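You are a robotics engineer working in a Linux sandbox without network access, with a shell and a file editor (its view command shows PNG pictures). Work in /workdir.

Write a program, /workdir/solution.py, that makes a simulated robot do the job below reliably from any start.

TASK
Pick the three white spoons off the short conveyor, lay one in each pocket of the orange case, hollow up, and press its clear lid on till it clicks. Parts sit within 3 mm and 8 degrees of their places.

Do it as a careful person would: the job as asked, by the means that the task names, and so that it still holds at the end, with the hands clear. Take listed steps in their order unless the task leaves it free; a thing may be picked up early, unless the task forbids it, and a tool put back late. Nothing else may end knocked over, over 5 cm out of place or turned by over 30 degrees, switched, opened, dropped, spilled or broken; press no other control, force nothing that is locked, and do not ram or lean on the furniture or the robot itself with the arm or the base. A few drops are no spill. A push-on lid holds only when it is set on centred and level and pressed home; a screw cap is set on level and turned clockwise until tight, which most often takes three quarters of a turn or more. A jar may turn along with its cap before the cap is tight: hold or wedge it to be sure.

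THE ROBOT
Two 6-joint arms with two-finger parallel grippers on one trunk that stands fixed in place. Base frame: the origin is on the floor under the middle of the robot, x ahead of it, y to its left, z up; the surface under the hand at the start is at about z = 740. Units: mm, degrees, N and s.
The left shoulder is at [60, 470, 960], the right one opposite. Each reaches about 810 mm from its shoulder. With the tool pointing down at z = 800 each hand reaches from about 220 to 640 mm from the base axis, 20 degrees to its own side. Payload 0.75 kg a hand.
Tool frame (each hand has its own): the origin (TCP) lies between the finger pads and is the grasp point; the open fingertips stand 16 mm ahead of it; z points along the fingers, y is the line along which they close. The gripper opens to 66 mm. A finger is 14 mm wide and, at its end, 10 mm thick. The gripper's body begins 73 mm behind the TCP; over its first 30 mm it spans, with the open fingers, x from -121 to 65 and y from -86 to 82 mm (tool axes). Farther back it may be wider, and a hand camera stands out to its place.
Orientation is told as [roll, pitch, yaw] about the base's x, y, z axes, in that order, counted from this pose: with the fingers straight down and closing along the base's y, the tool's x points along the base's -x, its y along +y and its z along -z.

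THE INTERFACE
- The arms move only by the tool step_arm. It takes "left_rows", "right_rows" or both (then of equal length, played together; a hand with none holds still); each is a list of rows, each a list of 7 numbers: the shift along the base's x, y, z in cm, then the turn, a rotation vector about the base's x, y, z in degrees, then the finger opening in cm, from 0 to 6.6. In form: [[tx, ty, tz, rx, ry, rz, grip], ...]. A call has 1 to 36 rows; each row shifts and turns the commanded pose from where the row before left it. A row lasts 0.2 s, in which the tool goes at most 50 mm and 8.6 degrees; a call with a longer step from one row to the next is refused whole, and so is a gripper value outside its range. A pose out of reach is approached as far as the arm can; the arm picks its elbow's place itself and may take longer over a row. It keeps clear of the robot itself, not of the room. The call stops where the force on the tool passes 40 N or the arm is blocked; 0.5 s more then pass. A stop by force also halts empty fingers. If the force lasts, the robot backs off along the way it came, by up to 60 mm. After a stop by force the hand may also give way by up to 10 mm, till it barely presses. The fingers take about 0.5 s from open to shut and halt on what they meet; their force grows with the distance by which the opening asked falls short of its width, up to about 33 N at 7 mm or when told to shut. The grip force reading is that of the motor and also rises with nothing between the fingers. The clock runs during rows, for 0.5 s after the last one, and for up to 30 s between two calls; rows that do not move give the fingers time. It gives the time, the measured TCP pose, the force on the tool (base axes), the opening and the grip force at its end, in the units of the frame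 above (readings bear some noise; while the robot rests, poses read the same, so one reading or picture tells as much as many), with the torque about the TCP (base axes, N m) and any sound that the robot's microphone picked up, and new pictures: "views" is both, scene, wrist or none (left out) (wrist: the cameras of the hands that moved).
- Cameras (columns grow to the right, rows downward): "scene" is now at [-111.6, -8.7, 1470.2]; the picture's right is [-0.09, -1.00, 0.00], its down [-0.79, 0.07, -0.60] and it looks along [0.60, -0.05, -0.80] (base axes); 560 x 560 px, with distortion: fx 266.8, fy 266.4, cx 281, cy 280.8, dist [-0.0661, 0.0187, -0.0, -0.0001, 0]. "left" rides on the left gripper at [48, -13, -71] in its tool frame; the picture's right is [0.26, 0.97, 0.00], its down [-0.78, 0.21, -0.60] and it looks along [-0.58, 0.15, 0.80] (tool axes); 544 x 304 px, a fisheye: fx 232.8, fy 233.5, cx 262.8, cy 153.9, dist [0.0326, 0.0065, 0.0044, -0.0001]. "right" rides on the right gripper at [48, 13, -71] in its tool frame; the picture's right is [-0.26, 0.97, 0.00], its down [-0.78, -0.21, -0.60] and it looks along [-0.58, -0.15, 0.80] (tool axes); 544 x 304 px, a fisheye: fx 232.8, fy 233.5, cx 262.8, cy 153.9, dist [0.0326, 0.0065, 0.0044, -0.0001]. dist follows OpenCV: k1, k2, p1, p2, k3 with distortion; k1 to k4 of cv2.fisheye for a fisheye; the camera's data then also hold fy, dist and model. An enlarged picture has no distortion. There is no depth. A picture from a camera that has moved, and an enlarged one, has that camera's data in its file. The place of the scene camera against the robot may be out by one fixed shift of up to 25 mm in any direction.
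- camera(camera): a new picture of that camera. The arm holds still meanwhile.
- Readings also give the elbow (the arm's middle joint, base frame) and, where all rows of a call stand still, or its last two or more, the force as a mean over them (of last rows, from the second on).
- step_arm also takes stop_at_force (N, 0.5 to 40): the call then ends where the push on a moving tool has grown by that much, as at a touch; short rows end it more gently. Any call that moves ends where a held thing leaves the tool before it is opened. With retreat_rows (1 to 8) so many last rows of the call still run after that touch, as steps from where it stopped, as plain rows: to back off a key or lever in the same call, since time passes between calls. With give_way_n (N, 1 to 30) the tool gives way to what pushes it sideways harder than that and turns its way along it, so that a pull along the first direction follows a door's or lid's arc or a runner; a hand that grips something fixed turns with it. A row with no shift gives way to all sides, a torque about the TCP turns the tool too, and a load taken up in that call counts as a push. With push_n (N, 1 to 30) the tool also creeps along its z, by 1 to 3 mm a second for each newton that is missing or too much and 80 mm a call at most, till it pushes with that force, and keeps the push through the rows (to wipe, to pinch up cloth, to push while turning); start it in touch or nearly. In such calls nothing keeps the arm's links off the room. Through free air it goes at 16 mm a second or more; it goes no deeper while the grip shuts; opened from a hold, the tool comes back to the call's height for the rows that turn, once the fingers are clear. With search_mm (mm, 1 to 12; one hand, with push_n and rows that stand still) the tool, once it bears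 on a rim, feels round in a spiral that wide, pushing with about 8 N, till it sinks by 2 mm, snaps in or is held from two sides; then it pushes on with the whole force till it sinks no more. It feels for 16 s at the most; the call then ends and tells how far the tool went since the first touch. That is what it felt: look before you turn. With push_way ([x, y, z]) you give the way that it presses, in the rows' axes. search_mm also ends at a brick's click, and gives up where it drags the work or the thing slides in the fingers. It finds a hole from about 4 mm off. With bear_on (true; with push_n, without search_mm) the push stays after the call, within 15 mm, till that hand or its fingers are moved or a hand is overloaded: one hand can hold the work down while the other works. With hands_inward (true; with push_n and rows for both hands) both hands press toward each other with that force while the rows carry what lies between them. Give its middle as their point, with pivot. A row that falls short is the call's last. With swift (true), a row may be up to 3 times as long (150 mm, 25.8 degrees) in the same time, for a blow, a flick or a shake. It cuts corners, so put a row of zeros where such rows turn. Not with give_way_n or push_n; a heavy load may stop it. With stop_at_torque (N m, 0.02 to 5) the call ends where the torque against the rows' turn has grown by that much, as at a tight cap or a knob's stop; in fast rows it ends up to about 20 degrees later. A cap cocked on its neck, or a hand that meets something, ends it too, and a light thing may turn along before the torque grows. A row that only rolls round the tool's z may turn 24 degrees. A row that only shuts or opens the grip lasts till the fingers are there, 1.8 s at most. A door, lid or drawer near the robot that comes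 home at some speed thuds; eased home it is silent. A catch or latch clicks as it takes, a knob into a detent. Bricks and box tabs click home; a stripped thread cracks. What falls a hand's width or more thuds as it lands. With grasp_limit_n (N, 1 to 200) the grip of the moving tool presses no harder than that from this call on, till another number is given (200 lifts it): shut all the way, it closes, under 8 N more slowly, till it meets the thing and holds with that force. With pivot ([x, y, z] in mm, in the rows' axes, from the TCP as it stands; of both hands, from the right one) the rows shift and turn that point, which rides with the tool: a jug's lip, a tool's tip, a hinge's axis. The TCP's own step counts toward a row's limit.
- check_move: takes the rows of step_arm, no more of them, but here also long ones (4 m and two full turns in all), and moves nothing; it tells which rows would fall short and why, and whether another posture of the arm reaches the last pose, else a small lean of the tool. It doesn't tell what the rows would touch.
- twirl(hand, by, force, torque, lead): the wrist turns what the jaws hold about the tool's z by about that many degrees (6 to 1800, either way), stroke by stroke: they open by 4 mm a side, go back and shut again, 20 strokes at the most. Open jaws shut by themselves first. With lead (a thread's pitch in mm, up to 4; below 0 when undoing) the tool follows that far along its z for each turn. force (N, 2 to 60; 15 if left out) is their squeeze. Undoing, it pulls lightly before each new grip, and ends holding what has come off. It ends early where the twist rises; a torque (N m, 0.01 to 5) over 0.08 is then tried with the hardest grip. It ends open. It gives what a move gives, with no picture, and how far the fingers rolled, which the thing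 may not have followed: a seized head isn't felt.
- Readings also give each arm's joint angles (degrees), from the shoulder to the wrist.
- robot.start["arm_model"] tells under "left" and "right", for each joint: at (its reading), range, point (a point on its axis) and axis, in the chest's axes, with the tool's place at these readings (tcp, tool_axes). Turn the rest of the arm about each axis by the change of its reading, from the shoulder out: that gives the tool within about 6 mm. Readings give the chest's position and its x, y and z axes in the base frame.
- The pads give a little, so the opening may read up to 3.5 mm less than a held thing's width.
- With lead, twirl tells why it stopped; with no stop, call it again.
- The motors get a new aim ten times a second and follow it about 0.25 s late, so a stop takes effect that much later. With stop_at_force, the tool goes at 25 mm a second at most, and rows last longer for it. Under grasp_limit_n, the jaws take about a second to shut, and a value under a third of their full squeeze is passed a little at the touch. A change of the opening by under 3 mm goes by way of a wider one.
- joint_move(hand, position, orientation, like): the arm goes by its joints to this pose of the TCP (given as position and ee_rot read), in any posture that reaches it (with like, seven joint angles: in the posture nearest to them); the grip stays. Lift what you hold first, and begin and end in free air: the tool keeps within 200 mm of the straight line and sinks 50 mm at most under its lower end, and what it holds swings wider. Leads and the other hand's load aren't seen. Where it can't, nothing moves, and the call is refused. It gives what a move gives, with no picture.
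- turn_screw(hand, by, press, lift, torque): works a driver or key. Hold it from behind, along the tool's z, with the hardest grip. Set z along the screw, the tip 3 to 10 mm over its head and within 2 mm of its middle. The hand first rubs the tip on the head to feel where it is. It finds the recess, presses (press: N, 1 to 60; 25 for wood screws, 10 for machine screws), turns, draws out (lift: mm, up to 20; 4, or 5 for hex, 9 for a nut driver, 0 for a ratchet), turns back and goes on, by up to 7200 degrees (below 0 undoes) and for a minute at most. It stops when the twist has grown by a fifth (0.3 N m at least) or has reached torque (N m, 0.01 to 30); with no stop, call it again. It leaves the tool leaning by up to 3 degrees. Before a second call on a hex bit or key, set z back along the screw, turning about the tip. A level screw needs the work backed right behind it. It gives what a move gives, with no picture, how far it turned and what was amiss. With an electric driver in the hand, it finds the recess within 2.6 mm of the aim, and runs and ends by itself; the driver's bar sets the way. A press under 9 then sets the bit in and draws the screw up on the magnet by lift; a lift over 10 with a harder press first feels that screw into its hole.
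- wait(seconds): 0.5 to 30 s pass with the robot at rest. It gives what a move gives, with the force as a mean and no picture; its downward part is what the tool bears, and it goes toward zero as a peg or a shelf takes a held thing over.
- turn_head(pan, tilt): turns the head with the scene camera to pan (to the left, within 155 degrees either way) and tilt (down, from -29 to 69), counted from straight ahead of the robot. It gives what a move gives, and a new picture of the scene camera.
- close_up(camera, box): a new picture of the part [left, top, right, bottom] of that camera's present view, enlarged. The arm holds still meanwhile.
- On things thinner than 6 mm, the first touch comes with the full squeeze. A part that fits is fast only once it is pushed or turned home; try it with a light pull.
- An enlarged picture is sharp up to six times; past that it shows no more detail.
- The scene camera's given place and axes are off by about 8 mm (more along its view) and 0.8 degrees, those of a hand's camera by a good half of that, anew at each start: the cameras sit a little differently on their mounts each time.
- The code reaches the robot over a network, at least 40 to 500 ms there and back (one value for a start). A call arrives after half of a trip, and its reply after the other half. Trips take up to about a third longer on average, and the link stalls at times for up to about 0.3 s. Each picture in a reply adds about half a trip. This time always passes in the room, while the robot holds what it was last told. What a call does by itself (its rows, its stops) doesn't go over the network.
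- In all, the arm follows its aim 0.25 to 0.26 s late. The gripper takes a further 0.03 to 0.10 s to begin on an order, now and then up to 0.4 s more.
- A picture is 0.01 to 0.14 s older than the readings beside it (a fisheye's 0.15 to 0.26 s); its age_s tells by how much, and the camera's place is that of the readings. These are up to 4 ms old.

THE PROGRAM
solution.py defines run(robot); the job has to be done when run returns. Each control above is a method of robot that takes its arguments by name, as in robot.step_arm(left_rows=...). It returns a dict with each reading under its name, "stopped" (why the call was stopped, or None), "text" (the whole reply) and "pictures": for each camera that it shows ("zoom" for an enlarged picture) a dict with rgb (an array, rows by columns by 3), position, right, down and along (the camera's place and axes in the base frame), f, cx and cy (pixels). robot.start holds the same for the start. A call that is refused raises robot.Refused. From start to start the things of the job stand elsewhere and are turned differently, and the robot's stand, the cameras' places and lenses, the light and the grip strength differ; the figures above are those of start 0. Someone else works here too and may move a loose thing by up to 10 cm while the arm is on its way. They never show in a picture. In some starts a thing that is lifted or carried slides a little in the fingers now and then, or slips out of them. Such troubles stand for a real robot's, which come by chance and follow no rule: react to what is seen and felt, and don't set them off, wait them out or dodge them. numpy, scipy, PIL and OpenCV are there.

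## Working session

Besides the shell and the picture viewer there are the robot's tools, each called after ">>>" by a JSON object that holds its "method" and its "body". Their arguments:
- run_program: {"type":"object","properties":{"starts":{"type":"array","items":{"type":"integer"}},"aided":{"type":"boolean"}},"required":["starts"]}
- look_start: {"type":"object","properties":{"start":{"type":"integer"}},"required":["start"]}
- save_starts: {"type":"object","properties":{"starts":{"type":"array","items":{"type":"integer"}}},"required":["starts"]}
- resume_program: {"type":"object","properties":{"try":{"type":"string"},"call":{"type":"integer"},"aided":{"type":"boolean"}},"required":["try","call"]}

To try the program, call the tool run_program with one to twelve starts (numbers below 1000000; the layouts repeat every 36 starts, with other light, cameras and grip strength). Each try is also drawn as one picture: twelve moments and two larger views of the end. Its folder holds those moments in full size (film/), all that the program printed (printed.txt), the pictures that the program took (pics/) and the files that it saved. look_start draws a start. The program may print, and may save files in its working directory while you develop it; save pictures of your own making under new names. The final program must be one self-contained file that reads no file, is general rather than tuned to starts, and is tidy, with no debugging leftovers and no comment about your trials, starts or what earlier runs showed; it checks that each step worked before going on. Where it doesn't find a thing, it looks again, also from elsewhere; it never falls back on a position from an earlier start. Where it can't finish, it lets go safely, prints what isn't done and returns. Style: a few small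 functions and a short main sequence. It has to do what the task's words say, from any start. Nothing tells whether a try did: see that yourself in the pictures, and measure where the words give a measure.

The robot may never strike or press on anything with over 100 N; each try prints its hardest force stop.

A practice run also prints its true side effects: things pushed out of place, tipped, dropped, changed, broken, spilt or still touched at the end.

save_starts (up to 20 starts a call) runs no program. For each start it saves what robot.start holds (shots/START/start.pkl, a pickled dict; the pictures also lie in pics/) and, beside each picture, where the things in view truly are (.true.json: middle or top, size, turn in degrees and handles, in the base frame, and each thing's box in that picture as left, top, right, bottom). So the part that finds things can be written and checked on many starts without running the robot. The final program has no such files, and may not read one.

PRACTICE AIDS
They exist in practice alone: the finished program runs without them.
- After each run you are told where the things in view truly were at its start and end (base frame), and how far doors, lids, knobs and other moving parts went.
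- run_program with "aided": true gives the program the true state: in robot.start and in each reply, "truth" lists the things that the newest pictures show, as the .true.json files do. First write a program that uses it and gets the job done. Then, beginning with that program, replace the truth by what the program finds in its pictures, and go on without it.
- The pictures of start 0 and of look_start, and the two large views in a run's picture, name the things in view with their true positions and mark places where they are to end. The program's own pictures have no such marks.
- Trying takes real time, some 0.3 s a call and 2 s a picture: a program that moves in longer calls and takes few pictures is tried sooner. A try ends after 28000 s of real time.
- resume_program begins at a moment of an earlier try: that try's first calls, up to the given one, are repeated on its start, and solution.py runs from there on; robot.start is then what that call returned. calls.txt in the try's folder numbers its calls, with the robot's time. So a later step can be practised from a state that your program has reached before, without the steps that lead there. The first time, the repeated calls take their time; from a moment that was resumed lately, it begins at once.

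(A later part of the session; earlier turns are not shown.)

```bash
cd /workdir; ls dev/v63; cat dev/build.sh; sed -n 1,470p solution.py
```

```text
arm.py
dbg.py
geo.py
job.py
see.py
world.py
cd /workdir; if [ "$1" = final ]; then cat dev/{geo,see,arm,world,job}.py > solution.py; elif [ -n "$1" ]; then cat dev/{geo,see,arm,world,job,dbg,$1}.py > solution.py; else cat dev/{geo,see,arm,world,job,dbg}.py > solution.py; fi; python3 -c "import runpy;runpy.run_path('solution.py')"; wc -l solution.py
"""Lay the three white spoons from the conveyor in the orange case and press its lid on.

Lengths are in mm, angles in degrees, poses are 4 x 4 matrices in the base frame. A thing's own frame has its
origin under its middle and x along its length (toward the tip, for a spoon).
"""
from collections import namedtuple
from contextlib import suppress
from itertools import islice, product

import cv2
import numpy as np
from numpy.linalg import inv, norm
from scipy.linalg import eigvalsh
from scipy.ndimage import map_coordinates, minimum_filter1d
from scipy.optimize import least_squares
from scipy.signal import fftconvolve
from scipy.spatial.transform import Rotation

TABLE, BELT, PLATFORM, TRAVEL = 740, 810, 840, 872
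POCKET_FLOOR, INSERT_TOP, LID_SEAT, RAIL_LOW, RAIL_GAP = 14, 21, 15, 40, 10
SHOULDER = np.array([60, 470, 960])
JOINT_LOW = np.array([-165, -90, 30, -150, 15, -165])
JOINT_HIGH = np.array([165, 67, 165, 150, 118, 165])
BACKLASH, SOFTNESS = np.array([.2, .62, .14, 0, .04, .14]), .0205


class Setback(Exception):
    """A step did not work out."""


# ---------------------------------------------------------------- poses

def frame(place=(0, 0, 0), turn=(0, 0, 0)):
    pose = np.eye(4)
    pose[:3, :3] = cv2.Rodrigues(np.radians(np.array(turn, float)))[0]
    pose[:3, 3] = place
    return pose


def turned(x=0, y=0, z=0):
    return frame(turn=(x, y, z))


def raised(pose, height):
    return frame((0, 0, height)) @ pose


def apply(pose, points):
    return np.asarray(points) @ pose[..., :3, :3].swapaxes(-1, -2) + pose[..., None, :3, 3]


def nudge(pose, step):
    """The pose shifted by step[:3] and turned about its own origin by step[3:], in the base's axes."""
    moved = turned(*step[3:]) @ pose
    moved[:3, 3] = pose[:3, 3] + step[:3]
    return moved


def gap(start, end):
    """The nudge that takes one pose to another."""
    turn = Rotation.from_matrix(end[:3, :3] @ start[:3, :3].T).as_rotvec(degrees=True)
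    return np.r_[end[:3, 3] - start[:3, 3], turn]


def distance(one, other):
    return norm(one[:3, 3] - other[:3, 3])


def yaw_of(pose):
    return np.degrees(np.arctan2(pose[1, 0], pose[0, 0]))


def lying(pose, height):
    return frame((*pose[:2, 3], height), (0, 0, yaw_of(pose)))


def forward(joints, side):
    pan, lift, bend, roll, pitch, spin = joints
    return (frame(SHOULDER * (1, side, 1), (0, 0, -side * pan)) @ turned(y=lift)
            @ frame((60, 0, 300), (0, bend - 90, 0)) @ frame((300, 0, 0), (-side * roll, 0, 0))
            @ turned(y=pitch) @ turned(x=-side * spin) @ frame((199.5, 0, 0), (0, 90, 0)))


def inverse(tool, side):
    """Joint angles for one tool pose or for a stack of them."""
    x, y, z = np.moveaxis(tool[..., :3, 3] - 199.5 * tool[..., :3, 2] - SHOULDER * (1, side, 1), -1, 0)
    upper, slant, span = np.hypot(60, 300), np.arctan2(60, 300), np.sqrt(x * x + y * y + z * z)
    pan = np.arctan2(y, x)
    lift = np.arccos(z / span) - np.arccos(np.clip((60 ** 2 + span ** 2) / (2 * upper * span), -1, 1))
    bend = np.arccos(np.clip((span ** 2 - upper ** 2 - 300 ** 2) / (600 * upper), -1, 1))
    sin, cos = np.sin(lift + bend), np.cos(lift + bend)
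    forearm = [(sin * np.cos(pan), sin * np.sin(pan), cos), (-np.sin(pan), np.cos(pan), 0 * pan),
               (-cos * np.cos(pan), -cos * np.sin(pan), sin)]
    a, b, c = (np.einsum("i...,...ij->j...", np.array(axis), tool[..., :3, :3]) for axis in forearm)
    return np.degrees(np.stack([-side * pan, lift - slant, bend + slant, -side * np.arctan2(b[2], -c[2]),
                                np.arccos(np.clip(a[2], -1, 1)), -side * np.arctan2(a[1], -a[0])], -1))


# ---------------------------------------------------------------- what the things look like

def warmth(rgb):
    return (rgb[..., 0] - rgb[..., 2]) / (rgb[..., 0] + 40)


def largest_patch(mask):
    _, labels = cv2.connectedComponents(np.uint8(mask))
    return labels == 1 + np.bincount(labels.ravel(), minlength=2)[1:].argmax()


def silhouette(rgb):
    """1 on all that stands before the pale, even wall."""
    grey = cv2.GaussianBlur(rgb.mean(2), (0, 0), 1.5)
    even = (np.hypot(*np.gradient(grey)) < .8) & (grey > .7 * np.percentile(grey, 70))
    wall = largest_patch(cv2.erode(np.uint8(even), np.ones((5, 5))))
    return 1 - cv2.dilate(np.float32(wall), cv2.getStructuringElement(cv2.MORPH_ELLIPSE, (13, 13)))


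def box(half_length, half_width, low, high, y=0):
    return np.array(list(product((-half_length, half_length), (y - half_width, y + half_width), (low, high))))


def rounded_box(half_length, half_width, low, high, radius):
    core = box(half_length - radius, half_width - radius, low + radius, high - radius)
    ways = np.array([way for way in product((-1, 0, 1), repeat=3) if any(way)])
    return (core[:, None] + radius * ways / norm(ways, axis=1)[:, None]).reshape(-1, 3)


def insert_face(notch, edge):
    """Top outline of one of the case's two blocks, each with three half pockets."""
    notch, mouth = [(-x, y) for x, y in notch] + notch[::-1], notch[0][1]
    notches = [(x + k, y) for k in (-60, 0, 60) for x, y in notch]
    corners = [(-92, edge), (-92, mouth), *notches, (92, mouth), (92, edge)]
    return np.c_[corners, np.full(len(corners), INSERT_TOP)]


def spoon_solids():
    t = np.radians(np.arange(0, 360, 15))
    rim = np.c_[6.3 + 27.7 * np.cos(t), 17 * np.sin(t) * (1 - .1 * np.cos(t)), 8 + 0 * t]
    stub = np.array([(-14, 10.2, 8), (-34, 6.1, 8), (-34, 3.8, 0), (-14, 6.6, 1)])
    return [np.r_[rim, rim * (1, .97, .9)], np.r_[stub, stub * (1, -1, 1)]]


def fingers(width, length=47):
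    tip = np.array([(7.9, 0, 17.3), (-2.1, 0, 17.3), (7.9, 1.7, 17.3), (-2.1, 1.7, 17.3)])
    root = np.array([(17.1, 4.6, -30), (-19.2, 4.6, -30), (17.1, 22.9, -30), (-19.2, 16.8, -30)])
    finger = np.r_[tip, tip + (root - tip) * length / 47.3] + (0, width / 2, 0)
    return Shape([finger, finger * (1, -1, 1)], silhouette)


# Convex solids give the silhouette, tint is high on the thing, faces are outlined by shadow inside it.
Shape = namedtuple("Shape", "solids tint faces", defaults=[()])
SPOON = Shape(spoon_solids(), lambda rgb: np.sqrt(rgb.min(2) / 255))
UPTURNED = SPOON._replace(solids=[solid * (1, 1, -1) + (0, 0, 8) for solid in SPOON.solids])
HANDLE = Shape([rounded_box(22, 8, 12, 34, 2.8)], lambda rgb: np.clip(2 * warmth(rgb), 0, 1))
LID = Shape([box(95.5, 45.5, 0, 14), box(22, 8, 12, 34)], None)
CASE = Shape([box(96.3, 46.3, 2.5, 13), box(92, 12.4, 13, 21, 29.6), box(92, 13.75, 13, 21, -28.25)],
             lambda rgb: np.clip((warmth(rgb) - .04) / .235, 0, 1),
             [insert_face([(16.2, 17.2), (13.05, 26), (8.6, 32), (3.9, 35.5)], 42),
              insert_face([(13.9, -14.5), (9.55, -25), (7.25, -35.4)], -42)])
POCKETS = np.array([frame((x, 0, POCKET_FLOOR), (0, 0, 90)) for x in (-60, 0, 60)])
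SEATS = np.array([frame((0, 0, LID_SEAT), (0, 0, yaw)) for yaw in (0, 180)])


# ---------------------------------------------------------------- finding them in pictures

FAR, NEAR = (18, 12, 8, 5, 3, 3), (6, 4, 4, 3, 2)


class Picture(namedtuple("Picture", "rgb clear pose focal centre")):
    """A pinhole picture; clear is 1 where nothing stands in the way."""

    def pixels(self, points):
        seen = apply(inv(self.pose), points)
        return self.centre + self.focal * seen[:, :2] / np.maximum(seen[:, 2:], 1)

    def point(self, pixel, height):
        way = np.insert(pixel - self.centre, 2, self.focal, -1) @ self.pose[:3, :3].T
        return self.pose[:3, 3] + way * (height - self.pose[2, 3]) / way[..., 2:]

    def outline(self, solid, pose):
        return solid[cv2.convexHull(self.pixels(apply(pose, solid)).astype(np.float32), returnPoints=False)[:, 0]]

    def mask(self, shape, pose):
        mask = np.zeros(self.clear.shape, np.float32)
        for solid in shape.solids:
            points = apply(pose, solid)
            corners = np.clip(self.pixels(points[apply(inv(self.pose), points)[:, 2] > 5]), -2e4, 2e4)
            if len(corners):
                cv2.fillConvexPoly(mask, cv2.convexHull(np.round(corners * 16).astype(np.int32)), 1, shift=4)
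        return mask

    def without(self, shape, pose, margin=4):
        hidden = cv2.dilate(self.mask(shape, pose), np.ones((2 * margin + 1,) * 2))
        return self._replace(clear=self.clear * (1 - hidden))

    def overhead(self, middle, reach, cell):
        """The view turned straight down, at `cell` mm a pixel in the level of `middle`."""
        size = 2 * (np.ones(2) * reach / cell).astype(int) + 1
        top = Picture(None, None, frame(self.pose[:3, 3], (180, 0, 0)), (self.pose[2, 3] - middle[2]) / cell, 0)
        top = top._replace(centre=size // 2 - top.pixels([middle])[0])
        source, target = (np.c_[p.focal * np.eye(3, 2), (*p.centre, 1)] @ p.pose[:3, :3].T for p in (self, top))
        layers = cv2.GaussianBlur(np.dstack([self.rgb, self.clear]), (0, 0), max(.4 * self.focal / top.focal, .3))
        layers = cv2.warpPerspective(layers, target @ inv(source), tuple(size))
        return top._replace(rgb=layers[..., :3], clear=np.float32(layers[..., 3] > .99))


def camera_pose(data):
    axes = np.array([data["right"], data["down"], data["along"]]).T
    return frame(data["position"], Rotation.from_matrix(axes).as_rotvec(degrees=True))


def white_balance(rgb):
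    """Channel gains that make the room, which is mostly grey and white, neutral."""
    lit = rgb[(rgb.min(2) > 60) & (rgb.max(2) < 245)].astype(np.float32)
    return 1 / np.median(lit / lit.mean(1, keepdims=True), axis=0)


def close_up(robot, camera, middle, half, gains):
    size = np.array(robot.start["pictures"][camera]["rgb"].shape[1::-1])
    half = min(half, size.min() / 2 - 1)
    middle = np.clip(middle, half, size - half)
    data = robot.close_up(camera=camera, box=[int(v) for v in (*middle - half, *middle + half)])["pictures"]["zoom"]
    rgb = np.float32(data["rgb"] * gains)
    return Picture(rgb, np.ones_like(rgb[..., 0]), camera_pose(data), data["f"], np.array([data["cx"], data["cy"]]))


def sample(image, pixels, order=1, outside=np.nan):
    return map_coordinates(image, [pixels[..., 1], pixels[..., 0]], order=order, cval=outside)


def edge_points(picture, polygon, pose):
    """Points along a closed polygon and their outward normals in the picture."""
    corners = picture.pixels(apply(pose, polygon))
    sides = np.roll(corners, -1, 0) - corners
    lengths = norm(sides, axis=1)
    side = np.searchsorted(np.cumsum(lengths), along := np.arange(.01, lengths.sum(), max(5, lengths.sum() / 400)))
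    rest = ((np.cumsum(lengths)[side] - along) / lengths[side])[:, None]
    normals = sides[side, ::-1] * (1, -1) / lengths[side, None]
    winding = np.sign(np.sum(corners[:, 0] * sides[:, 1] - corners[:, 1] * sides[:, 0]))
    return polygon[side] * rest + np.roll(polygon, -1, 0)[side] * (1 - rest), normals * winding


def nearest_fall(image, pixels, normals, reach):
    """How far along each normal the image falls most steeply, and how steeply."""
    steps = np.arange(-reach - 1, reach + 1.01, .5)
    values = sample(image, pixels[:, None] + steps[None, :, None] * normals[:, None])
    falls = np.nan_to_num(values[:, :-2] - values[:, 2:])
    best = 1 + np.argmax(falls[:, 1:-1] * (1 - .3 * (steps[2:-2] / reach) ** 2), 1)
    before, peak, after = (falls[np.arange(len(best)), best + k] for k in (-1, 0, 1))
    return steps[best + 1] + np.clip((after - before) / np.maximum(2 * peak - before - after, 1e-6), -1, 1) / 4, peak


def visible_edges(picture, shape, pose, images, reach):
    """The shape's edge points in plain view, their normals, the pixels that match them and the match's strength."""
    mask, found = picture.mask(shape, pose), []
    polygons = [(picture.outline(solid, pose), 0) for solid in shape.solids] + [(face, 1) for face in shape.faces]
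    for polygon, inner in polygons:
        points, normals = edge_points(picture, polygon, pose)
        pixels = picture.pixels(apply(pose, points))
        keep = (sample(mask, pixels + 2 * normals, 0, -1) == inner) & (sample(picture.clear, pixels, 0, 0) > 0)
        points, normals, pixels = points[keep], normals[keep], pixels[keep]
        shifts, falls = nearest_fall(images[inner], pixels, normals, reach)
        found.append((points, normals, pixels + shifts[:, None] * normals, np.clip((falls - .006) / .02, 0, 1)))
    return map(np.concatenate, zip(*found))


def fit(picture, shape, guess, doubt, reaches=FAR):
    """The pose near `guess` that puts the shape's edges on the picture's, and how well: the share of the edges
    that agree, among those of the direction where it is least."""
    images = [cv2.GaussianBlur(image, (0, 0), 1) for image in (shape.tint(picture.rgb), picture.rgb[..., 2] / 255)]
    pose, prior = guess, np.diag(4 / np.square(doubt))
    for reach in reaches:
        points, normals, targets, strength = visible_edges(picture, shape, pose, images, reach)
        if len(points) < 15:
            return guess, 0

        def misses(trial):
            return ((targets - picture.pixels(apply(trial, points))) * normals).sum(1)

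        for narrowing in (2, 3, 4, 5):
            miss = misses(pose)
            slopes = np.array([miss - misses(nudge(pose, step)) for step in np.eye(6) / 100]) * 100
            weighted = slopes * strength / (1 + (miss * narrowing / reach) ** 2) ** 2
            pose = nudge(pose, np.linalg.solve(weighted @ slopes.T + prior, weighted @ miss + prior @ gap(pose, guess)))
    agreeing = normals.T * strength * (abs(miss) < 1.3)
    return pose, eigvalsh(agreeing @ normals, normals.T @ normals + 2 * np.eye(2))[0]


def best_of(fits):
    return max(fits, key=lambda result: result[1], default=(None, 0))


def refit(picture, shape, guess, doubt):
    return best_of(fit(picture, shape, guess, doubt, reaches) for reaches in (FAR, NEAR))


def matches(picture, shape, middle, reach, yaws):
    """Level poses round `middle` where the shape stands out from what is around it, the best first."""
    radius = norm(np.concatenate(shape.solids), axis=1).max() + 14
    cell = radius / 32
    top = picture.overhead(middle, np.add(reach, radius), cell)
    patch = picture.overhead(middle, radius, cell)
    tint = shape.tint(top.rgb)
    layers, scores = np.float32([top.clear, top.clear * tint, top.clear * tint ** 2]), []
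    for yaw in yaws:
        inside = patch.mask(shape, frame(middle, (0, 0, yaw)))
        around = cv2.dilate(inside, np.ones((7, 7))) - inside
        kernels = np.array([part[::-1, ::-1] / part.sum() for part in (inside, around)])
        share, *sums = fftconvolve(layers[:, None], kernels[None], "valid", axes=(2, 3))
        mean, square = sums / np.maximum(share, .01)
        contrast = mean[0] - mean[1]
        noise = np.maximum(square - mean ** 2, 0).sum(0) * 2 + .01
        scores.append(contrast / np.sqrt(contrast ** 2 + noise) * np.clip(share.min(0) / .6, 0, 1))
    best, which = np.max(scores, 0), np.argmax(scores, 0)
    while best.max() > .35:
        row, column = np.unravel_index(best.argmax(), best.shape)
        yield frame(top.point(np.add((column, row), len(inside) // 2), middle[2]), (0, 0, yaws[which[row, column]]))
        cv2.circle(best, (int(column), int(row)), 14, 0, -1)


def locate(picture, shape, middle, reach, doubt, yaws, least, flips=(0,)):
    """The pose of the one such thing within reach of `middle`, or None."""
    guesses = islice(matches(picture, shape, middle, reach, yaws), 2)
    pose, score = best_of(fit(picture, shape, guess @ turned(z=flip), doubt) for guess in guesses for flip in flips)
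    return pose if score > least else None


# ---------------------------------------------------------------- the arms

def hovering(tool, height=TRAVEL):
    lifted = tool.copy()
    lifted[..., 2, 3] = np.maximum(tool[..., 2, 3], height)
    return lifted


def overlook(tool, height=TRAVEL):
    """The tool drawn back along its fingers to the height, where its camera sees what they point at."""
    backed = tool.copy()
    backed[..., :3, 3] += tool[..., :3, 2] * np.maximum(height - tool[..., 2:3, 3], 0) / tool[..., 2:3, 2]
    return backed


class Arm:
    """One arm. Poses are where the tool truly is: the readings corrected by the joints' offsets."""

    def __init__(self, robot, name):
        self.robot, self.name, self.side = robot, name, 1 if name == "left" else -1
        self.offsets, self.slack, self.lead = np.zeros((3, 6))
        self.opening, self.gains = 66, np.ones(3)
        self.load = self.grasp = self.taken_from = None
        self.read(robot.start)
        self.given_mount = self.mount = inv(self.reading) @ camera_pose(robot.start["pictures"][name])
        self.home = frame((330, 500 * self.side, 1000), (0, 180, 0))

    def read(self, reply):
        self.reply, self.width = reply, reply[self.name + "_gripper_width"]
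        self.joints = np.delete(reply[self.name + "_joint angles"], 2)
        turn = Rotation.from_euler("xyz", reply[self.name + "_ee_rot"], degrees=True).as_rotvec(degrees=True)
        self.reading = frame(reply[self.name + "_position"], turn) @ turned(y=180)

    def correction(self, joints, offsets):
        return forward(joints + offsets, self.side) @ inv(forward(joints, self.side))

    @property
    def pose(self):
        return self.correction(self.joints, self.offsets) @ self.reading

    def play(self, steps, **options):
        rows = [[*map(float, step / np.array([10, 10, 10, 1, 1, 1])), self.opening / 10] for step in steps]
        for first in range(0, len(rows), 36):
            self.read(self.robot.step_arm(**{self.name + "_rows": rows[first:first + 36]}, **options))
            if self.reply["stopped"]:
                self.slack = np.zeros(6)
                raise Setback(self.reply["stopped"])

    def follow(self, poses, backlash=BACKLASH):
        """Go through the poses, the first being the present one, and take up the joints' backlash on the way."""
        path = inverse(np.array(poses), self.side) - self.offsets
        aim, steps = forward(path[0] + self.slack, self.side), []
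        for before, joints in zip(path, path[1:]):
            self.slack = np.where(abs(joints - before) > .03, np.sign(joints - before) * backlash, self.slack)
            step = gap(aim, aim := forward(joints + self.slack, self.side))
            parts = int(max(norm(step[:3]) / 32, norm(step[3:]) / 7.5)) + 1
            steps += [step / parts] * parts
        expected = self.joints + path[-1] - path[0]
        self.play(steps + [np.zeros(6)])
        self.lead = self.lead + expected - self.joints

    def relax(self):
        """Take back what the aim has run ahead of the joints, so that the arm stays put when it lets go."""
        ahead = self.joints + self.offsets + np.linspace(self.lead, 0, 5)
        self.follow([forward(joints, self.side) for joints in ahead], 0)

    def move(self, goal, stride=12):
        """A straight move."""
        start = self.pose
        way = gap(start, goal)
        count = int(max(norm(way[:3]) / stride, norm(way[3:]) / 4)) + 1
        self.follow([nudge(start, way * part) for part in np.linspace(0, 1, count + 1)])

    def settle(self, goal, within=(.8, .8, 1, .7, .7, .6), tries=8):
        """Move to the goal and correct until the readings agree with it; ease off if something holds the hand up."""
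        pushed = 0
        for _ in range(tries):
            way = gap(self.pose, goal)
            if (abs(way) < within).all():
                return
            self.move(aim := nudge(self.pose, way * np.where(abs(way) < 3, .85, 1)))
            pushed += self.pose[2, 3] - aim[2, 3]
            if pushed > 8:
                return self.move(raised(self.pose, pushed - 5))

    def swing(self, start, goal):
        """Poses that lead from one to the other by the joints, the height changing evenly."""
        start, end = inverse(start, self.side), inverse(goal, self.side)
        count = int(abs(end - start).max() / 6) + 2
        poses = np.array([forward(joints, self.side) for joints in np.linspace(start, end, count)])
        poses[:, 2, 3] = np.linspace(poses[0, 2, 3], poses[-1, 2, 3], count)
        return poses

    def travel(self, goal, height=TRAVEL, opening=None):
        """Rise clear of everything on the table, then set the fingers and swing over to the goal."""
        if self.pose[2, 3] < height - 12:
            self.move(hovering(self.pose, height))
        self.opening = self.opening if opening is None else opening
        self.follow(self.swing(self.pose, goal))

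    def park(self):
        if norm(gap(self.pose, self.home)) > 40:
            self.travel(self.home, opening=66)

    def grip(self, opening, **options):
        self.opening = opening
        self.play(np.zeros((2, 6)), **options)

    def pressing(self, start, force):
        """Where to aim, from a touch at `start`, for the soft joints to press straight down with this force."""
        joints = inverse(start, self.side)
        levers = np.array([forward(joints + step, self.side)[2, 3] - start[2, 3] for step in np.eye(6)])
        return forward(joints - SOFTNESS * force * levers, self.side)

    def look(self):
        picture = close_up(self.robot, self.name, np.array([263, 152]), 150, self.gains)
        return picture._replace(pose=self.pose @ self.mount).without(fingers(self.width, 72), self.pose, 5)

    def measure_camera(self):
        """Find the hand camera's colour cast and its place on the hand, from two like views of the fingers."""
        mounts, doubt = [], (6, 6, 6, .6, .6, .6)
        for yaw in (-30, -45, -15, -55):
            self.travel(frame((380, 330 * self.side, 1050), (0, 0, yaw * self.side)) @ turned(y=132))
            picture, shape = self.look(), fingers(self.width)
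            self.gains = self.gains * white_balance(picture.rgb)
            picture = picture._replace(clear=np.ones_like(picture.clear), pose=self.given_mount)
            seen, _ = best_of(fit(picture, shape, frame(picture.pose[:3, 2] * shift), doubt, (24, 16, 10, 6, 3, 3))
                              for shift in (-12, 0, 12))
            seen, score = fit(picture, shape._replace(tint=lambda rgb: -rgb.mean(2) / 255), seen, doubt, NEAR)
            if score > .45:
                self.mount = inv(seen) @ self.given_mount
                if any(norm(gap(self.mount, other)) < 1.5 for other in mounts):
                    return self.park()
                mounts.append(self.mount)
        raise Setback(f"the {self.name} camera does not show its fingers")


# ---------------------------------------------------------------- the workplace

LEVEL, FLAT = (8, 8, 1, .5, .5, 15), (8, 8, 4, .05, .05, 15)
LOOSE, TILTED, ROUGH = (8, 8, 4, 1.5, 1.5, 15), (8, 8, 2, 8, 8, 15), (20, 20, 20, 1, 1, 15)
HAND = np.array([(68, 25, -60), (60, 25, -110), (65, 50, -75), (30, 86, -73), (-30, 86, -73),
                 (-75, 50, -78), (-121, 45, -88), (-121, 45, -150)])
```

```bash
cd /workdir; sed -n 470,800p solution.py
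```

```text
                 (-75, 50, -78), (-121, 45, -88), (-121, 45, -150)])
FINGER = np.array([(x * side, y, z) for side in (-1, 1)
                   for x, y, z in ((7, 0, 16), (7, 10, 16), (12, 15, -7), (18, 22, -30))])
HALF_TURN, FULL_TURN = range(0, 180, 10), range(0, 360, 10)


def is_white(picture, spoon):
    bowl = picture.mask(Shape(SPOON.solids[:1], None), spoon) * picture.clear > 0
    return bowl.any() and np.median(warmth(picture.rgb[bowl])) < .15


def is_hollow_up(picture, spoon):
    """Whether the dark cells between the ribs of its stub show."""
    pixels = picture.pixels(apply(spoon, list(product(np.arange(-32, -17, .5), (-1.5, 0, 1.5), [7.5]))))
    light = sample(picture.rgb.min(2) * picture.clear, pixels, outside=0).reshape(-1, 3).mean(1)
    ribs = np.minimum(np.maximum.accumulate(light), np.maximum.accumulate(light[::-1])[::-1])
    return (ribs - light).max() > .07 * light.max()


class Workplace:
    """Where the conveyor, the case, the lid and the loose white spoons were last seen, and what is done."""

    def __init__(self, robot):
        self.robot, self.arms = robot, [Arm(robot, "left"), Arm(robot, "right")]
        self.head = robot.turn_head(pan=0, tilt=50)["pictures"]["scene"]
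        self.gains, self.head_fix = white_balance(self.head["rgb"]), np.eye(4)
        self.belt = self.conveyor = self.rail = self.scorched = self.case = self.lid = None
        self.sightings, self.spoons, self.upturned, self.failures, self.filled = [], [], [], [], set()
        self.calibrated, self.checked, self.closed, self.setbacks = False, False, False, 0

    def head_view(self, pose, solid):
        """A close-up of a solid by the head camera."""
        centre = np.array([self.head["cx"], self.head["cy"]])
        head = Picture(None, None, self.head_fix @ camera_pose(self.head), self.head["f"], centre)
        corners = head.pixels(apply(pose, solid))
        picture = close_up(self.robot, "scene", corners.mean(0), np.ptp(corners, axis=0).max() / 2, self.gains)
        return picture._replace(pose=self.head_fix @ picture.pose)

    def overview(self):
        """The table from above, joined from two close-ups taken with the arms out of the way."""
        for arm in self.arms:
            arm.park()
        halves = [self.head_view(frame((430, y, TABLE)), box(215, 280, 0, 60)) for y in (-250, 250)]
        right, left = (half.overhead((480, 0, 780), (310, 600), 1) for half in halves)
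        top = right._replace(rgb=np.where(left.clear[..., None] > 0, left.rgb, right.rgb),
                             clear=np.maximum(left.clear, right.clear))
        self.find_belt(top)
        return top

    def find_belt(self, top):
        blue, brown = (cv2.morphologyEx(np.uint8(warmth(rgb) * top.clear > .17), cv2.MORPH_OPEN, np.ones((7, 7)))
                       for rgb in (top.rgb[..., ::-1], top.rgb))
        blue = top.point(np.argwhere(largest_patch(blue))[:, ::-1], BELT)
        if len(blue) < 15000:
            raise Setback("the conveyor is not to be seen")
        low, high = np.percentile(blue, (1, 99), axis=0)
        brown = top.point(np.argwhere(brown)[:, ::-1], BELT + 6)
        self.scorched = brown[brown[:, 0] > low[0] - 12]
        self.belt, half = frame((low + high) / 2) @ frame((0, 0, TABLE - BELT)), (high[1] - low[1]) / 2
        track = np.concatenate([box(67, 0, RAIL_LOW, BELT - TABLE, y) for y in np.linspace(-half - 25, half + 25, 40)])
        self.conveyor = Shape([track, box(67, 33, 0, BELT - TABLE + 4, half + 47)], None)
        self.rail = Shape([track * (6 / 67, 1, 1) - (61, 0, 0)], None)

    def overhang(self, pose):
        """How far the case or the lid reaches under the conveyor's near rail."""
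        return apply(pose, CASE.solids[0])[:, 0].max() - apply(self.belt, self.conveyor.solids[0])[:, 0].min()

    def relief(self, leaving_out=None):
        """A function that gives the height of the furniture and the things under any points."""
        def cells(points):
            return np.clip((points[..., :2] + (0, 800)) / 2, 0, (499, 799)).astype(np.int32)

        table, feet, wall = box(235, 600, -1, 0, -150), box(100, 300, 0, 1), box(200, 900, 0, 2000) + (385, 0, 0)
        solids = [apply(self.belt, solid) for solid in (table, feet, wall, *self.conveyor.solids)]
        solids.append(box(192, 800, 0, PLATFORM))
        for shape, pose in ((CASE, self.case), (LID, self.lid), *((SPOON, pose) for pose in self.spoons)):
            if pose is not None and pose is not leaving_out:
                solids += [apply(pose, solid) for solid in shape.solids]
        heights = np.zeros((800, 500), np.float32)
        for solid in sorted(solids, key=lambda solid: solid[:, 2].max()):
            cv2.fillConvexPoly(heights, cv2.convexHull(cells(solid)), float(solid[:, 2].max()))
        heights[tuple(cells(self.scorched).T[::-1])] = BELT + 8
        return lambda points: heights[tuple(np.moveaxis(cells(points), -1, 0)[::-1])]

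    def unhidden(self, picture, thing):
        """The picture without the conveyor, if that could hide a part of the thing."""
        return picture.without(self.conveyor, self.belt) if thing[2, 3] < BELT - 20 else picture

    def view(self, arm, thing):
        return self.unhidden(arm.look(), thing)

    def find_case(self, picture, doubt=LEVEL):
        beside = picture.without(self.conveyor, self.belt, 0)
        return locate(beside, CASE, (380, 0, TABLE), (170, 470), doubt, HALF_TURN, .28, (0, 180))

    def find_lid(self, picture):
        """The lid on its seat if it has been pressed on; else on the table, else loose on the filled case."""
        seat, beside = self.case @ SEATS[0], picture.without(self.conveyor, self.belt)
        lid, score = fit(picture, HANDLE, seat, LEVEL, NEAR)
        if not (self.closed and score > .35):
            lid = locate(beside.without(CASE, self.case), HANDLE, (380, 0, TABLE), (170, 500), LEVEL, HALF_TURN, .35)
        if lid is None and len(self.filled) == 3:
            lid = locate(beside, HANDLE, seat[:3, 3], 100, LEVEL, HALF_TURN, .4)
        return lid if lid is not None and self.failures_at(lid) < 4 else None

    def find_spoons(self, picture, middle=(450, 0, 780), reach=(280, 520)):
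        """Note what looks like a white spoon, either way round or up, on the belt, the table, the case or the lid."""
        ground = self.relief()
        for guess in islice(matches(picture.without(self.rail, self.belt, 1), SPOON, middle, reach, FULL_TURN), 20):
            pixel = picture.pixels(apply(guess, [(0, 0, 8)]))[0]
            points = [picture.point(pixel, height + 8) - (0, 0, 8) for height in (BELT, TABLE + 17, TABLE)]
            places = [frame(at, (0, 0, yaw_of(guess))) for at in points if at[2] - 5 < ground(at) < PLATFORM]
            if places and is_white(seen := self.unhidden(picture, places[0]), places[0]):
                for start in (places[0], places[0] @ frame((9, 0, 0), (0, 0, 180))):
                    sighting = *refit(seen, SPOON, start, TILTED), SPOON
                    if not is_hollow_up(seen, sighting[0]):
                        sighting = *refit(seen, UPTURNED, start, TILTED), UPTURNED
                    self.sightings.append(sighting)

    def holds_spoon(self, picture, pocket):
        """Whether the pocket shows a white spoon, hollow up, that is not seen much better askew on it than in it."""
        pose, seated = fit(picture, SPOON, pocket, LOOSE, NEAR)
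        askew = max((score for other, score, _ in self.sightings if distance(other, pocket) < 31), default=0)
        return is_white(picture, pocket) and is_hollow_up(picture, pose) and seated > askew - .35

    def choose_spoons(self, least):
        """Take the best sightings outside the filled pockets for the loose spoons, preferring those that show ribs."""
        for pose, score, shape in sorted(self.sightings, key=lambda seen: -seen[1] - .2 * (seen[2] is SPOON)):
            known = self.spoons + [self.case @ POCKETS[k] for k in self.filled]
            believed = score > (.3 if self.on_case(pose) else least) and self.failures_at(pose) < 6
            if believed and len(known) < 3 and all(distance(pose, other) > 31 for other in known):
                self.spoons.append(lying(pose, pose[2, 3]))
                if shape is UPTURNED:
                    self.upturned.append(self.spoons[-1])

    def failures_at(self, pose):
        return sum(distance(pose, other) < 12 for other in self.failures)

    def on_case(self, pose):
        return (abs((inv(self.case) @ pose)[:3, 3]) < (105, 55, 40)).all()

    def astray(self):
        return [pose for pose in self.spoons if self.on_case(pose)]

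    def covered(self):
        """Whether the lid lies on the case, wholly or in part."""
        lid = list(product(range(-95, 96, 10), range(-45, 46, 10), [0]))
        return self.lid is not None and (abs(apply(inv(self.case) @ self.lid, lid)) < (90, 40, 50)).all(1).any()

    def survey(self):
        top = self.overview()
        self.sightings, self.spoons, self.upturned, self.case, self.lid = [], [], [], self.find_case(top), None
        if self.case is None:
            return
        self.lid = self.find_lid(top)
        if not self.closed:
            near = self.head_view(self.case, box(125, 75, 0, 30))
            if self.lid is not None:
                top, near = top.without(HANDLE, self.lid), near.without(HANDLE, self.lid)
            self.find_spoons(top.without(CASE, self.case))
            self.find_spoons(near, raised(self.case, 17)[:3, 3], 110)
            self.filled = {k for k in self.filled if self.covered() or self.holds_spoon(near, self.case @ POCKETS[k])}
            self.choose_spoons(.5)

    def lacks_something(self):
        return self.case is None or (self.lid is None if len(self.filled) == 3 else not self.spoons)

    def search(self):
        """Look over the table with the hand cameras for what the head camera has missed."""
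        for arm in self.arms:
            for y in (330, 110):
                arm.travel(viewpoints(arm, (self.belt[0, 3] - 70, y * arm.side, 780), self.relief(), 1, 380)[0])
                picture = arm.look()
                self.case = self.find_case(picture, LOOSE) if self.case is None else self.case
                if self.case is not None:
                    self.lid = self.find_lid(picture) if self.lid is None else self.lid
                    self.find_spoons(picture)
            arm.park()
        for least in (.5, .3):
            if not self.spoons:
                self.choose_spoons(least)


def strain(arm, tools, ground, opening=66, height=TRAVEL):
    """How awkward each tool pose and the way to it are: infinite if out of reach or too near something."""
    def clearance(side):
        points = apply(tools[room > 0], np.r_[side, side * (1, -1, 1)])
        return (points[..., 2] - ground(points)).min(-1)

    joints = inverse(np.stack([tools, hovering(tools, height), overlook(tools, height)]), arm.side) - arm.offsets
    room = np.minimum(joints - JOINT_LOW, JOINT_HIGH - joints).min((0, -1))
    cost, body, tips = np.full(room.shape, np.inf), clearance(HAND), clearance(FINGER + (0, opening / 2, 0))
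    penalty = 2 * np.exp(-room[room > 0] / 4) + 3 * np.exp(-abs(body) / 10) + 4 * (tips < -2)
    cost[room > 0] = np.where((body > 7) & (tips > -6), penalty, np.inf)
    return np.where(tools[..., 2, 2] < -.35, cost, np.inf)


def viewpoints(arm, target, ground, count, nearest=220):
    """Tool poses, near the target and well apart, from which the hand camera looks at it."""
    angles = product(range(0, 360, 20), range(180, 105, -10), range(0, 360, 20))
    bearings = np.array([frame(target, (0, 0, a)) @ turned(y=b) @ turned(z=c) for a, b, c in angles])
    for away in range(nearest, 800, 40):
        tools = bearings @ frame((0, .15 * away, -away)) @ inv(arm.mount)
        tools = tools[(tools[:, 2, 3] > TRAVEL) & (tools[:, 2, 2] < -.75)]
        tools = tools[strain(arm, tools, ground) < .5]
        if len(tools) > 3 * count:
            wrists, chosen = inverse(tools, arm.side)[:, 3:], [np.argmin(tools[:, 2, 2])]
            while len(chosen) < count:
                chosen.append(norm(wrists[:, None] - wrists[chosen], axis=2).min(1).argmax())
            return tools[sorted(chosen, key=lambda k: wrists[k, 2])]
    raise Setback(f"the {arm.name} camera cannot be brought to bear")


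def case_views(place, arm, case):
    """Joint readings, the case as seen from each by the uncorrected arm, and how far off it was."""
    views = []
    for tool in viewpoints(arm, case[:3, 3], place.relief(), 5):
        arm.travel(tool)
        picture = arm.look()
        seen = locate(picture, CASE, case[:3, 3], 80, (20, 20, 15, 4, 4, 8), yaw_of(case) + np.arange(-10, 11, 5), .5)
        if seen is not None:
            views.append((arm, arm.joints, seen, distance(seen, picture.pose)))
    arm.park()
    if len(views) < 3:
        raise Setback(f"the {arm.name} camera does not show the case")
    return views


def calibrate(place):
    """Find both arms' joint offsets and the head camera's true place from views of the case."""
    for arm in place.arms:
        arm.measure_camera()
    before = place.find_case(place.overview(), ROUGH)
    if before is None:
        raise Setback("the case is not to be seen")
    views = [view for arm in place.arms for view in case_views(place, arm, lying(before, TABLE))]

    def misses(unknown):
        case = frame((*unknown[:2], TABLE), (0, 0, unknown[2]))
        offsets = dict(zip(place.arms, unknown[3:].reshape(2, 6)))
        gaps = [gap(case, arm.correction(joints, offsets[arm]) @ seen) / (1, 1, 1, .4, .4, .4) * 210 / away
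                for arm, joints, seen, away in views]
        return np.r_[np.ravel(gaps), unknown[3:] / np.tile((2, .4, .4, 3, 3, 3), 2)]

    solved = least_squares(misses, np.r_[before[:2, 3], yaw_of(before), np.zeros(12)], loss="soft_l1")
    after = place.find_case(place.overview(), ROUGH)
    if after is None or norm(gap(before, after)) > 12 or np.percentile(abs(solved.fun), 92) > 3:
        raise Setback("the views of the case do not agree")
    for arm, offsets in zip(place.arms, solved.x[3:].reshape(2, 6)):
        arm.offsets = offsets
    place.head_fix, place.calibrated = frame((*solved.x[:2], TABLE), (0, 0, solved.x[2])) @ inv(after), True


# ---------------------------------------------------------------- choosing what to move, with which hand, to where

def pinches(point, depth, leans, rolls=(0,)):
    """Tool poses that pinch a thing across at a point, the pads' lowest corner `depth` below it, and their costs."""
    poses, costs = [], []
    for lean, yaw, roll in product(leans, (0, 180), rolls):
        corner = np.copysign(7, lean)
        lowest = frame((corner * np.cos(np.radians(2 * lean)), 0, -depth), (0, 180 + lean, 0))
        poses.append(frame(point, (roll, 0, 0)) @ turned(z=yaw) @ lowest @ frame((corner, 0, -16)))
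        costs.append(((lean - 5) / 35) ** 2 + (roll / 3) ** 2 * (1 + (lean / 22) ** 2))
    return np.array(poses), np.array(costs)


def upturned_pinches():
    """Hollow down, a spoon is widest on the ground. Pads hold it only standing flat there on both sides of the rim,
    or leaning so far back that their lowest corner meets the stub."""
    rim, stub = pinches((3.5, 0, 0), -2, (0,))[0], pinches((-26, 0, 0), -2, (-42, -37, 37, 42))[0]
    return np.r_[rim, stub[stub[:, 0, 2] > 0]], np.zeros(6)


Part = namedtuple("Part", "name shape opening widths squeeze footprint carry_height doubt play grasps grasp_costs")
A_SPOON = Part("spoon", SPOON, 44, (29, 37), 9, (34, 18), TRAVEL, TILTED, (4, 1, 3, 3, 6, 3),
               *pinches((3.3, 0, 7.6), 5.2, range(-30, 41, 10), (0, -4, 4)))
AN_UPTURNED = Part("upturned spoon", UPTURNED, 44, (10, 37), 4, (34, 18), 900, TILTED, None, *upturned_pinches())
THE_LID = Part("lid", HANDLE, 34, (12, 20), 200, (96, 46), 900, LOOSE, (4, .5, 4, .1, .1, .3),
               *pinches((0, 0, 27), 9, range(-10, 31, 10)))
A_RAKE = Part("fingertips", None, 12, None, 0, None, TRAVEL, None, None, *pinches((0, 0, 0), -2.6, range(-40, 41, 10)))
DRAG_FORCE, SPOON_TOP = 3.5, [(3, 0, 6), (-15, 0, 6), (21, 0, 6), (3, 10, 6), (3, -10, 6)]
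Carry = namedtuple("Carry", "cost arm part source grasp stop goal")


def effort(place, part, poses, ground):
    """How awkward it is to hold the part there, by arm, pose and grasp."""
    tools = np.array(poses)[:, None] @ part.grasps
    strains = [strain(arm, tools, ground, part.opening, part.carry_height) for arm in place.arms]
    return np.array(strains) + part.grasp_costs / 2


def free_spots(place, part, ground):
    """Places between the arms where the part would lie on the bare table or, if it is a spoon, on the bare belt."""
    xs, ys = (np.linspace(-half, half, half // 6 + 1) for half in np.add(part.footprint, 12))
    side = 166 + part.footprint[0]
    choices = product(place.belt[0, 3] + np.arange(-200, 30, 12), range(-side, side + 1, 15), range(0, 360, 15))
    spots = np.array([frame((x, y, 0), (0, 0, yaw)) for x, y, yaw in choices])
    heights = ground(apply(spots, list(product(xs, ys, [0]))))
    spots[:, 2, 3] = heights[:, 0]
    spots = spots[(heights == TABLE).all(1) | (heights == BELT).all(1) & (part is not THE_LID)]
    return np.random.default_rng(0).permutation(spots)[:1000]


def routes(place, part, goals, ground):
    """Where the part may be put, the goals and then free spots, and the cost from there on by arm, place and grasp."""
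    spots = free_spots(place, part, ground)
    at_spot = effort(place, part, spots, ground)
    costs = at_goal = effort(place, part, goals, ground) - abs(goals[:, 1:2, 3]) / 300
    for _ in range(2):
        onward = (at_spot + costs.min(1, keepdims=True)).min((0, 2))
        costs = np.concatenate([at_goal, at_spot + onward[:, None] + 2], 1)
    return np.r_[goals, spots], costs


def plan_carry(place, part, source, goals, limit=np.inf):
    """The easiest carry toward a goal. It ends on a free spot where no grasp suits both the source and a goal."""
    if not len(goals):
        raise Setback(f"there is no room for the {part.name}")
    ground = place.relief(source)
    (stops, costs), at_source = routes(place, part, goals, ground), effort(place, part, [source], ground)
    way = norm((source - stops)[..., 0], axis=1) / 10 + norm((source - stops)[..., 3], axis=1) / 1500
    variety = np.random.default_rng(place.setbacks).random(at_source.shape) * min(place.setbacks, 2) * .7
    costs = costs + np.where(at_source < limit, at_source + variety, np.inf) + way[:, None]
    arm, stop, grasp = np.unravel_index(costs.argmin(), costs.shape)
    goal = stop if stop < len(goals) else None
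    return Carry(costs.min(), place.arms[arm], part, source, part.grasps[grasp], stops[stop], goal)


def easiest(costs):
    if not np.isfinite(costs.min()):
        raise Setback("no hand reaches the thing that has to be slid")
```

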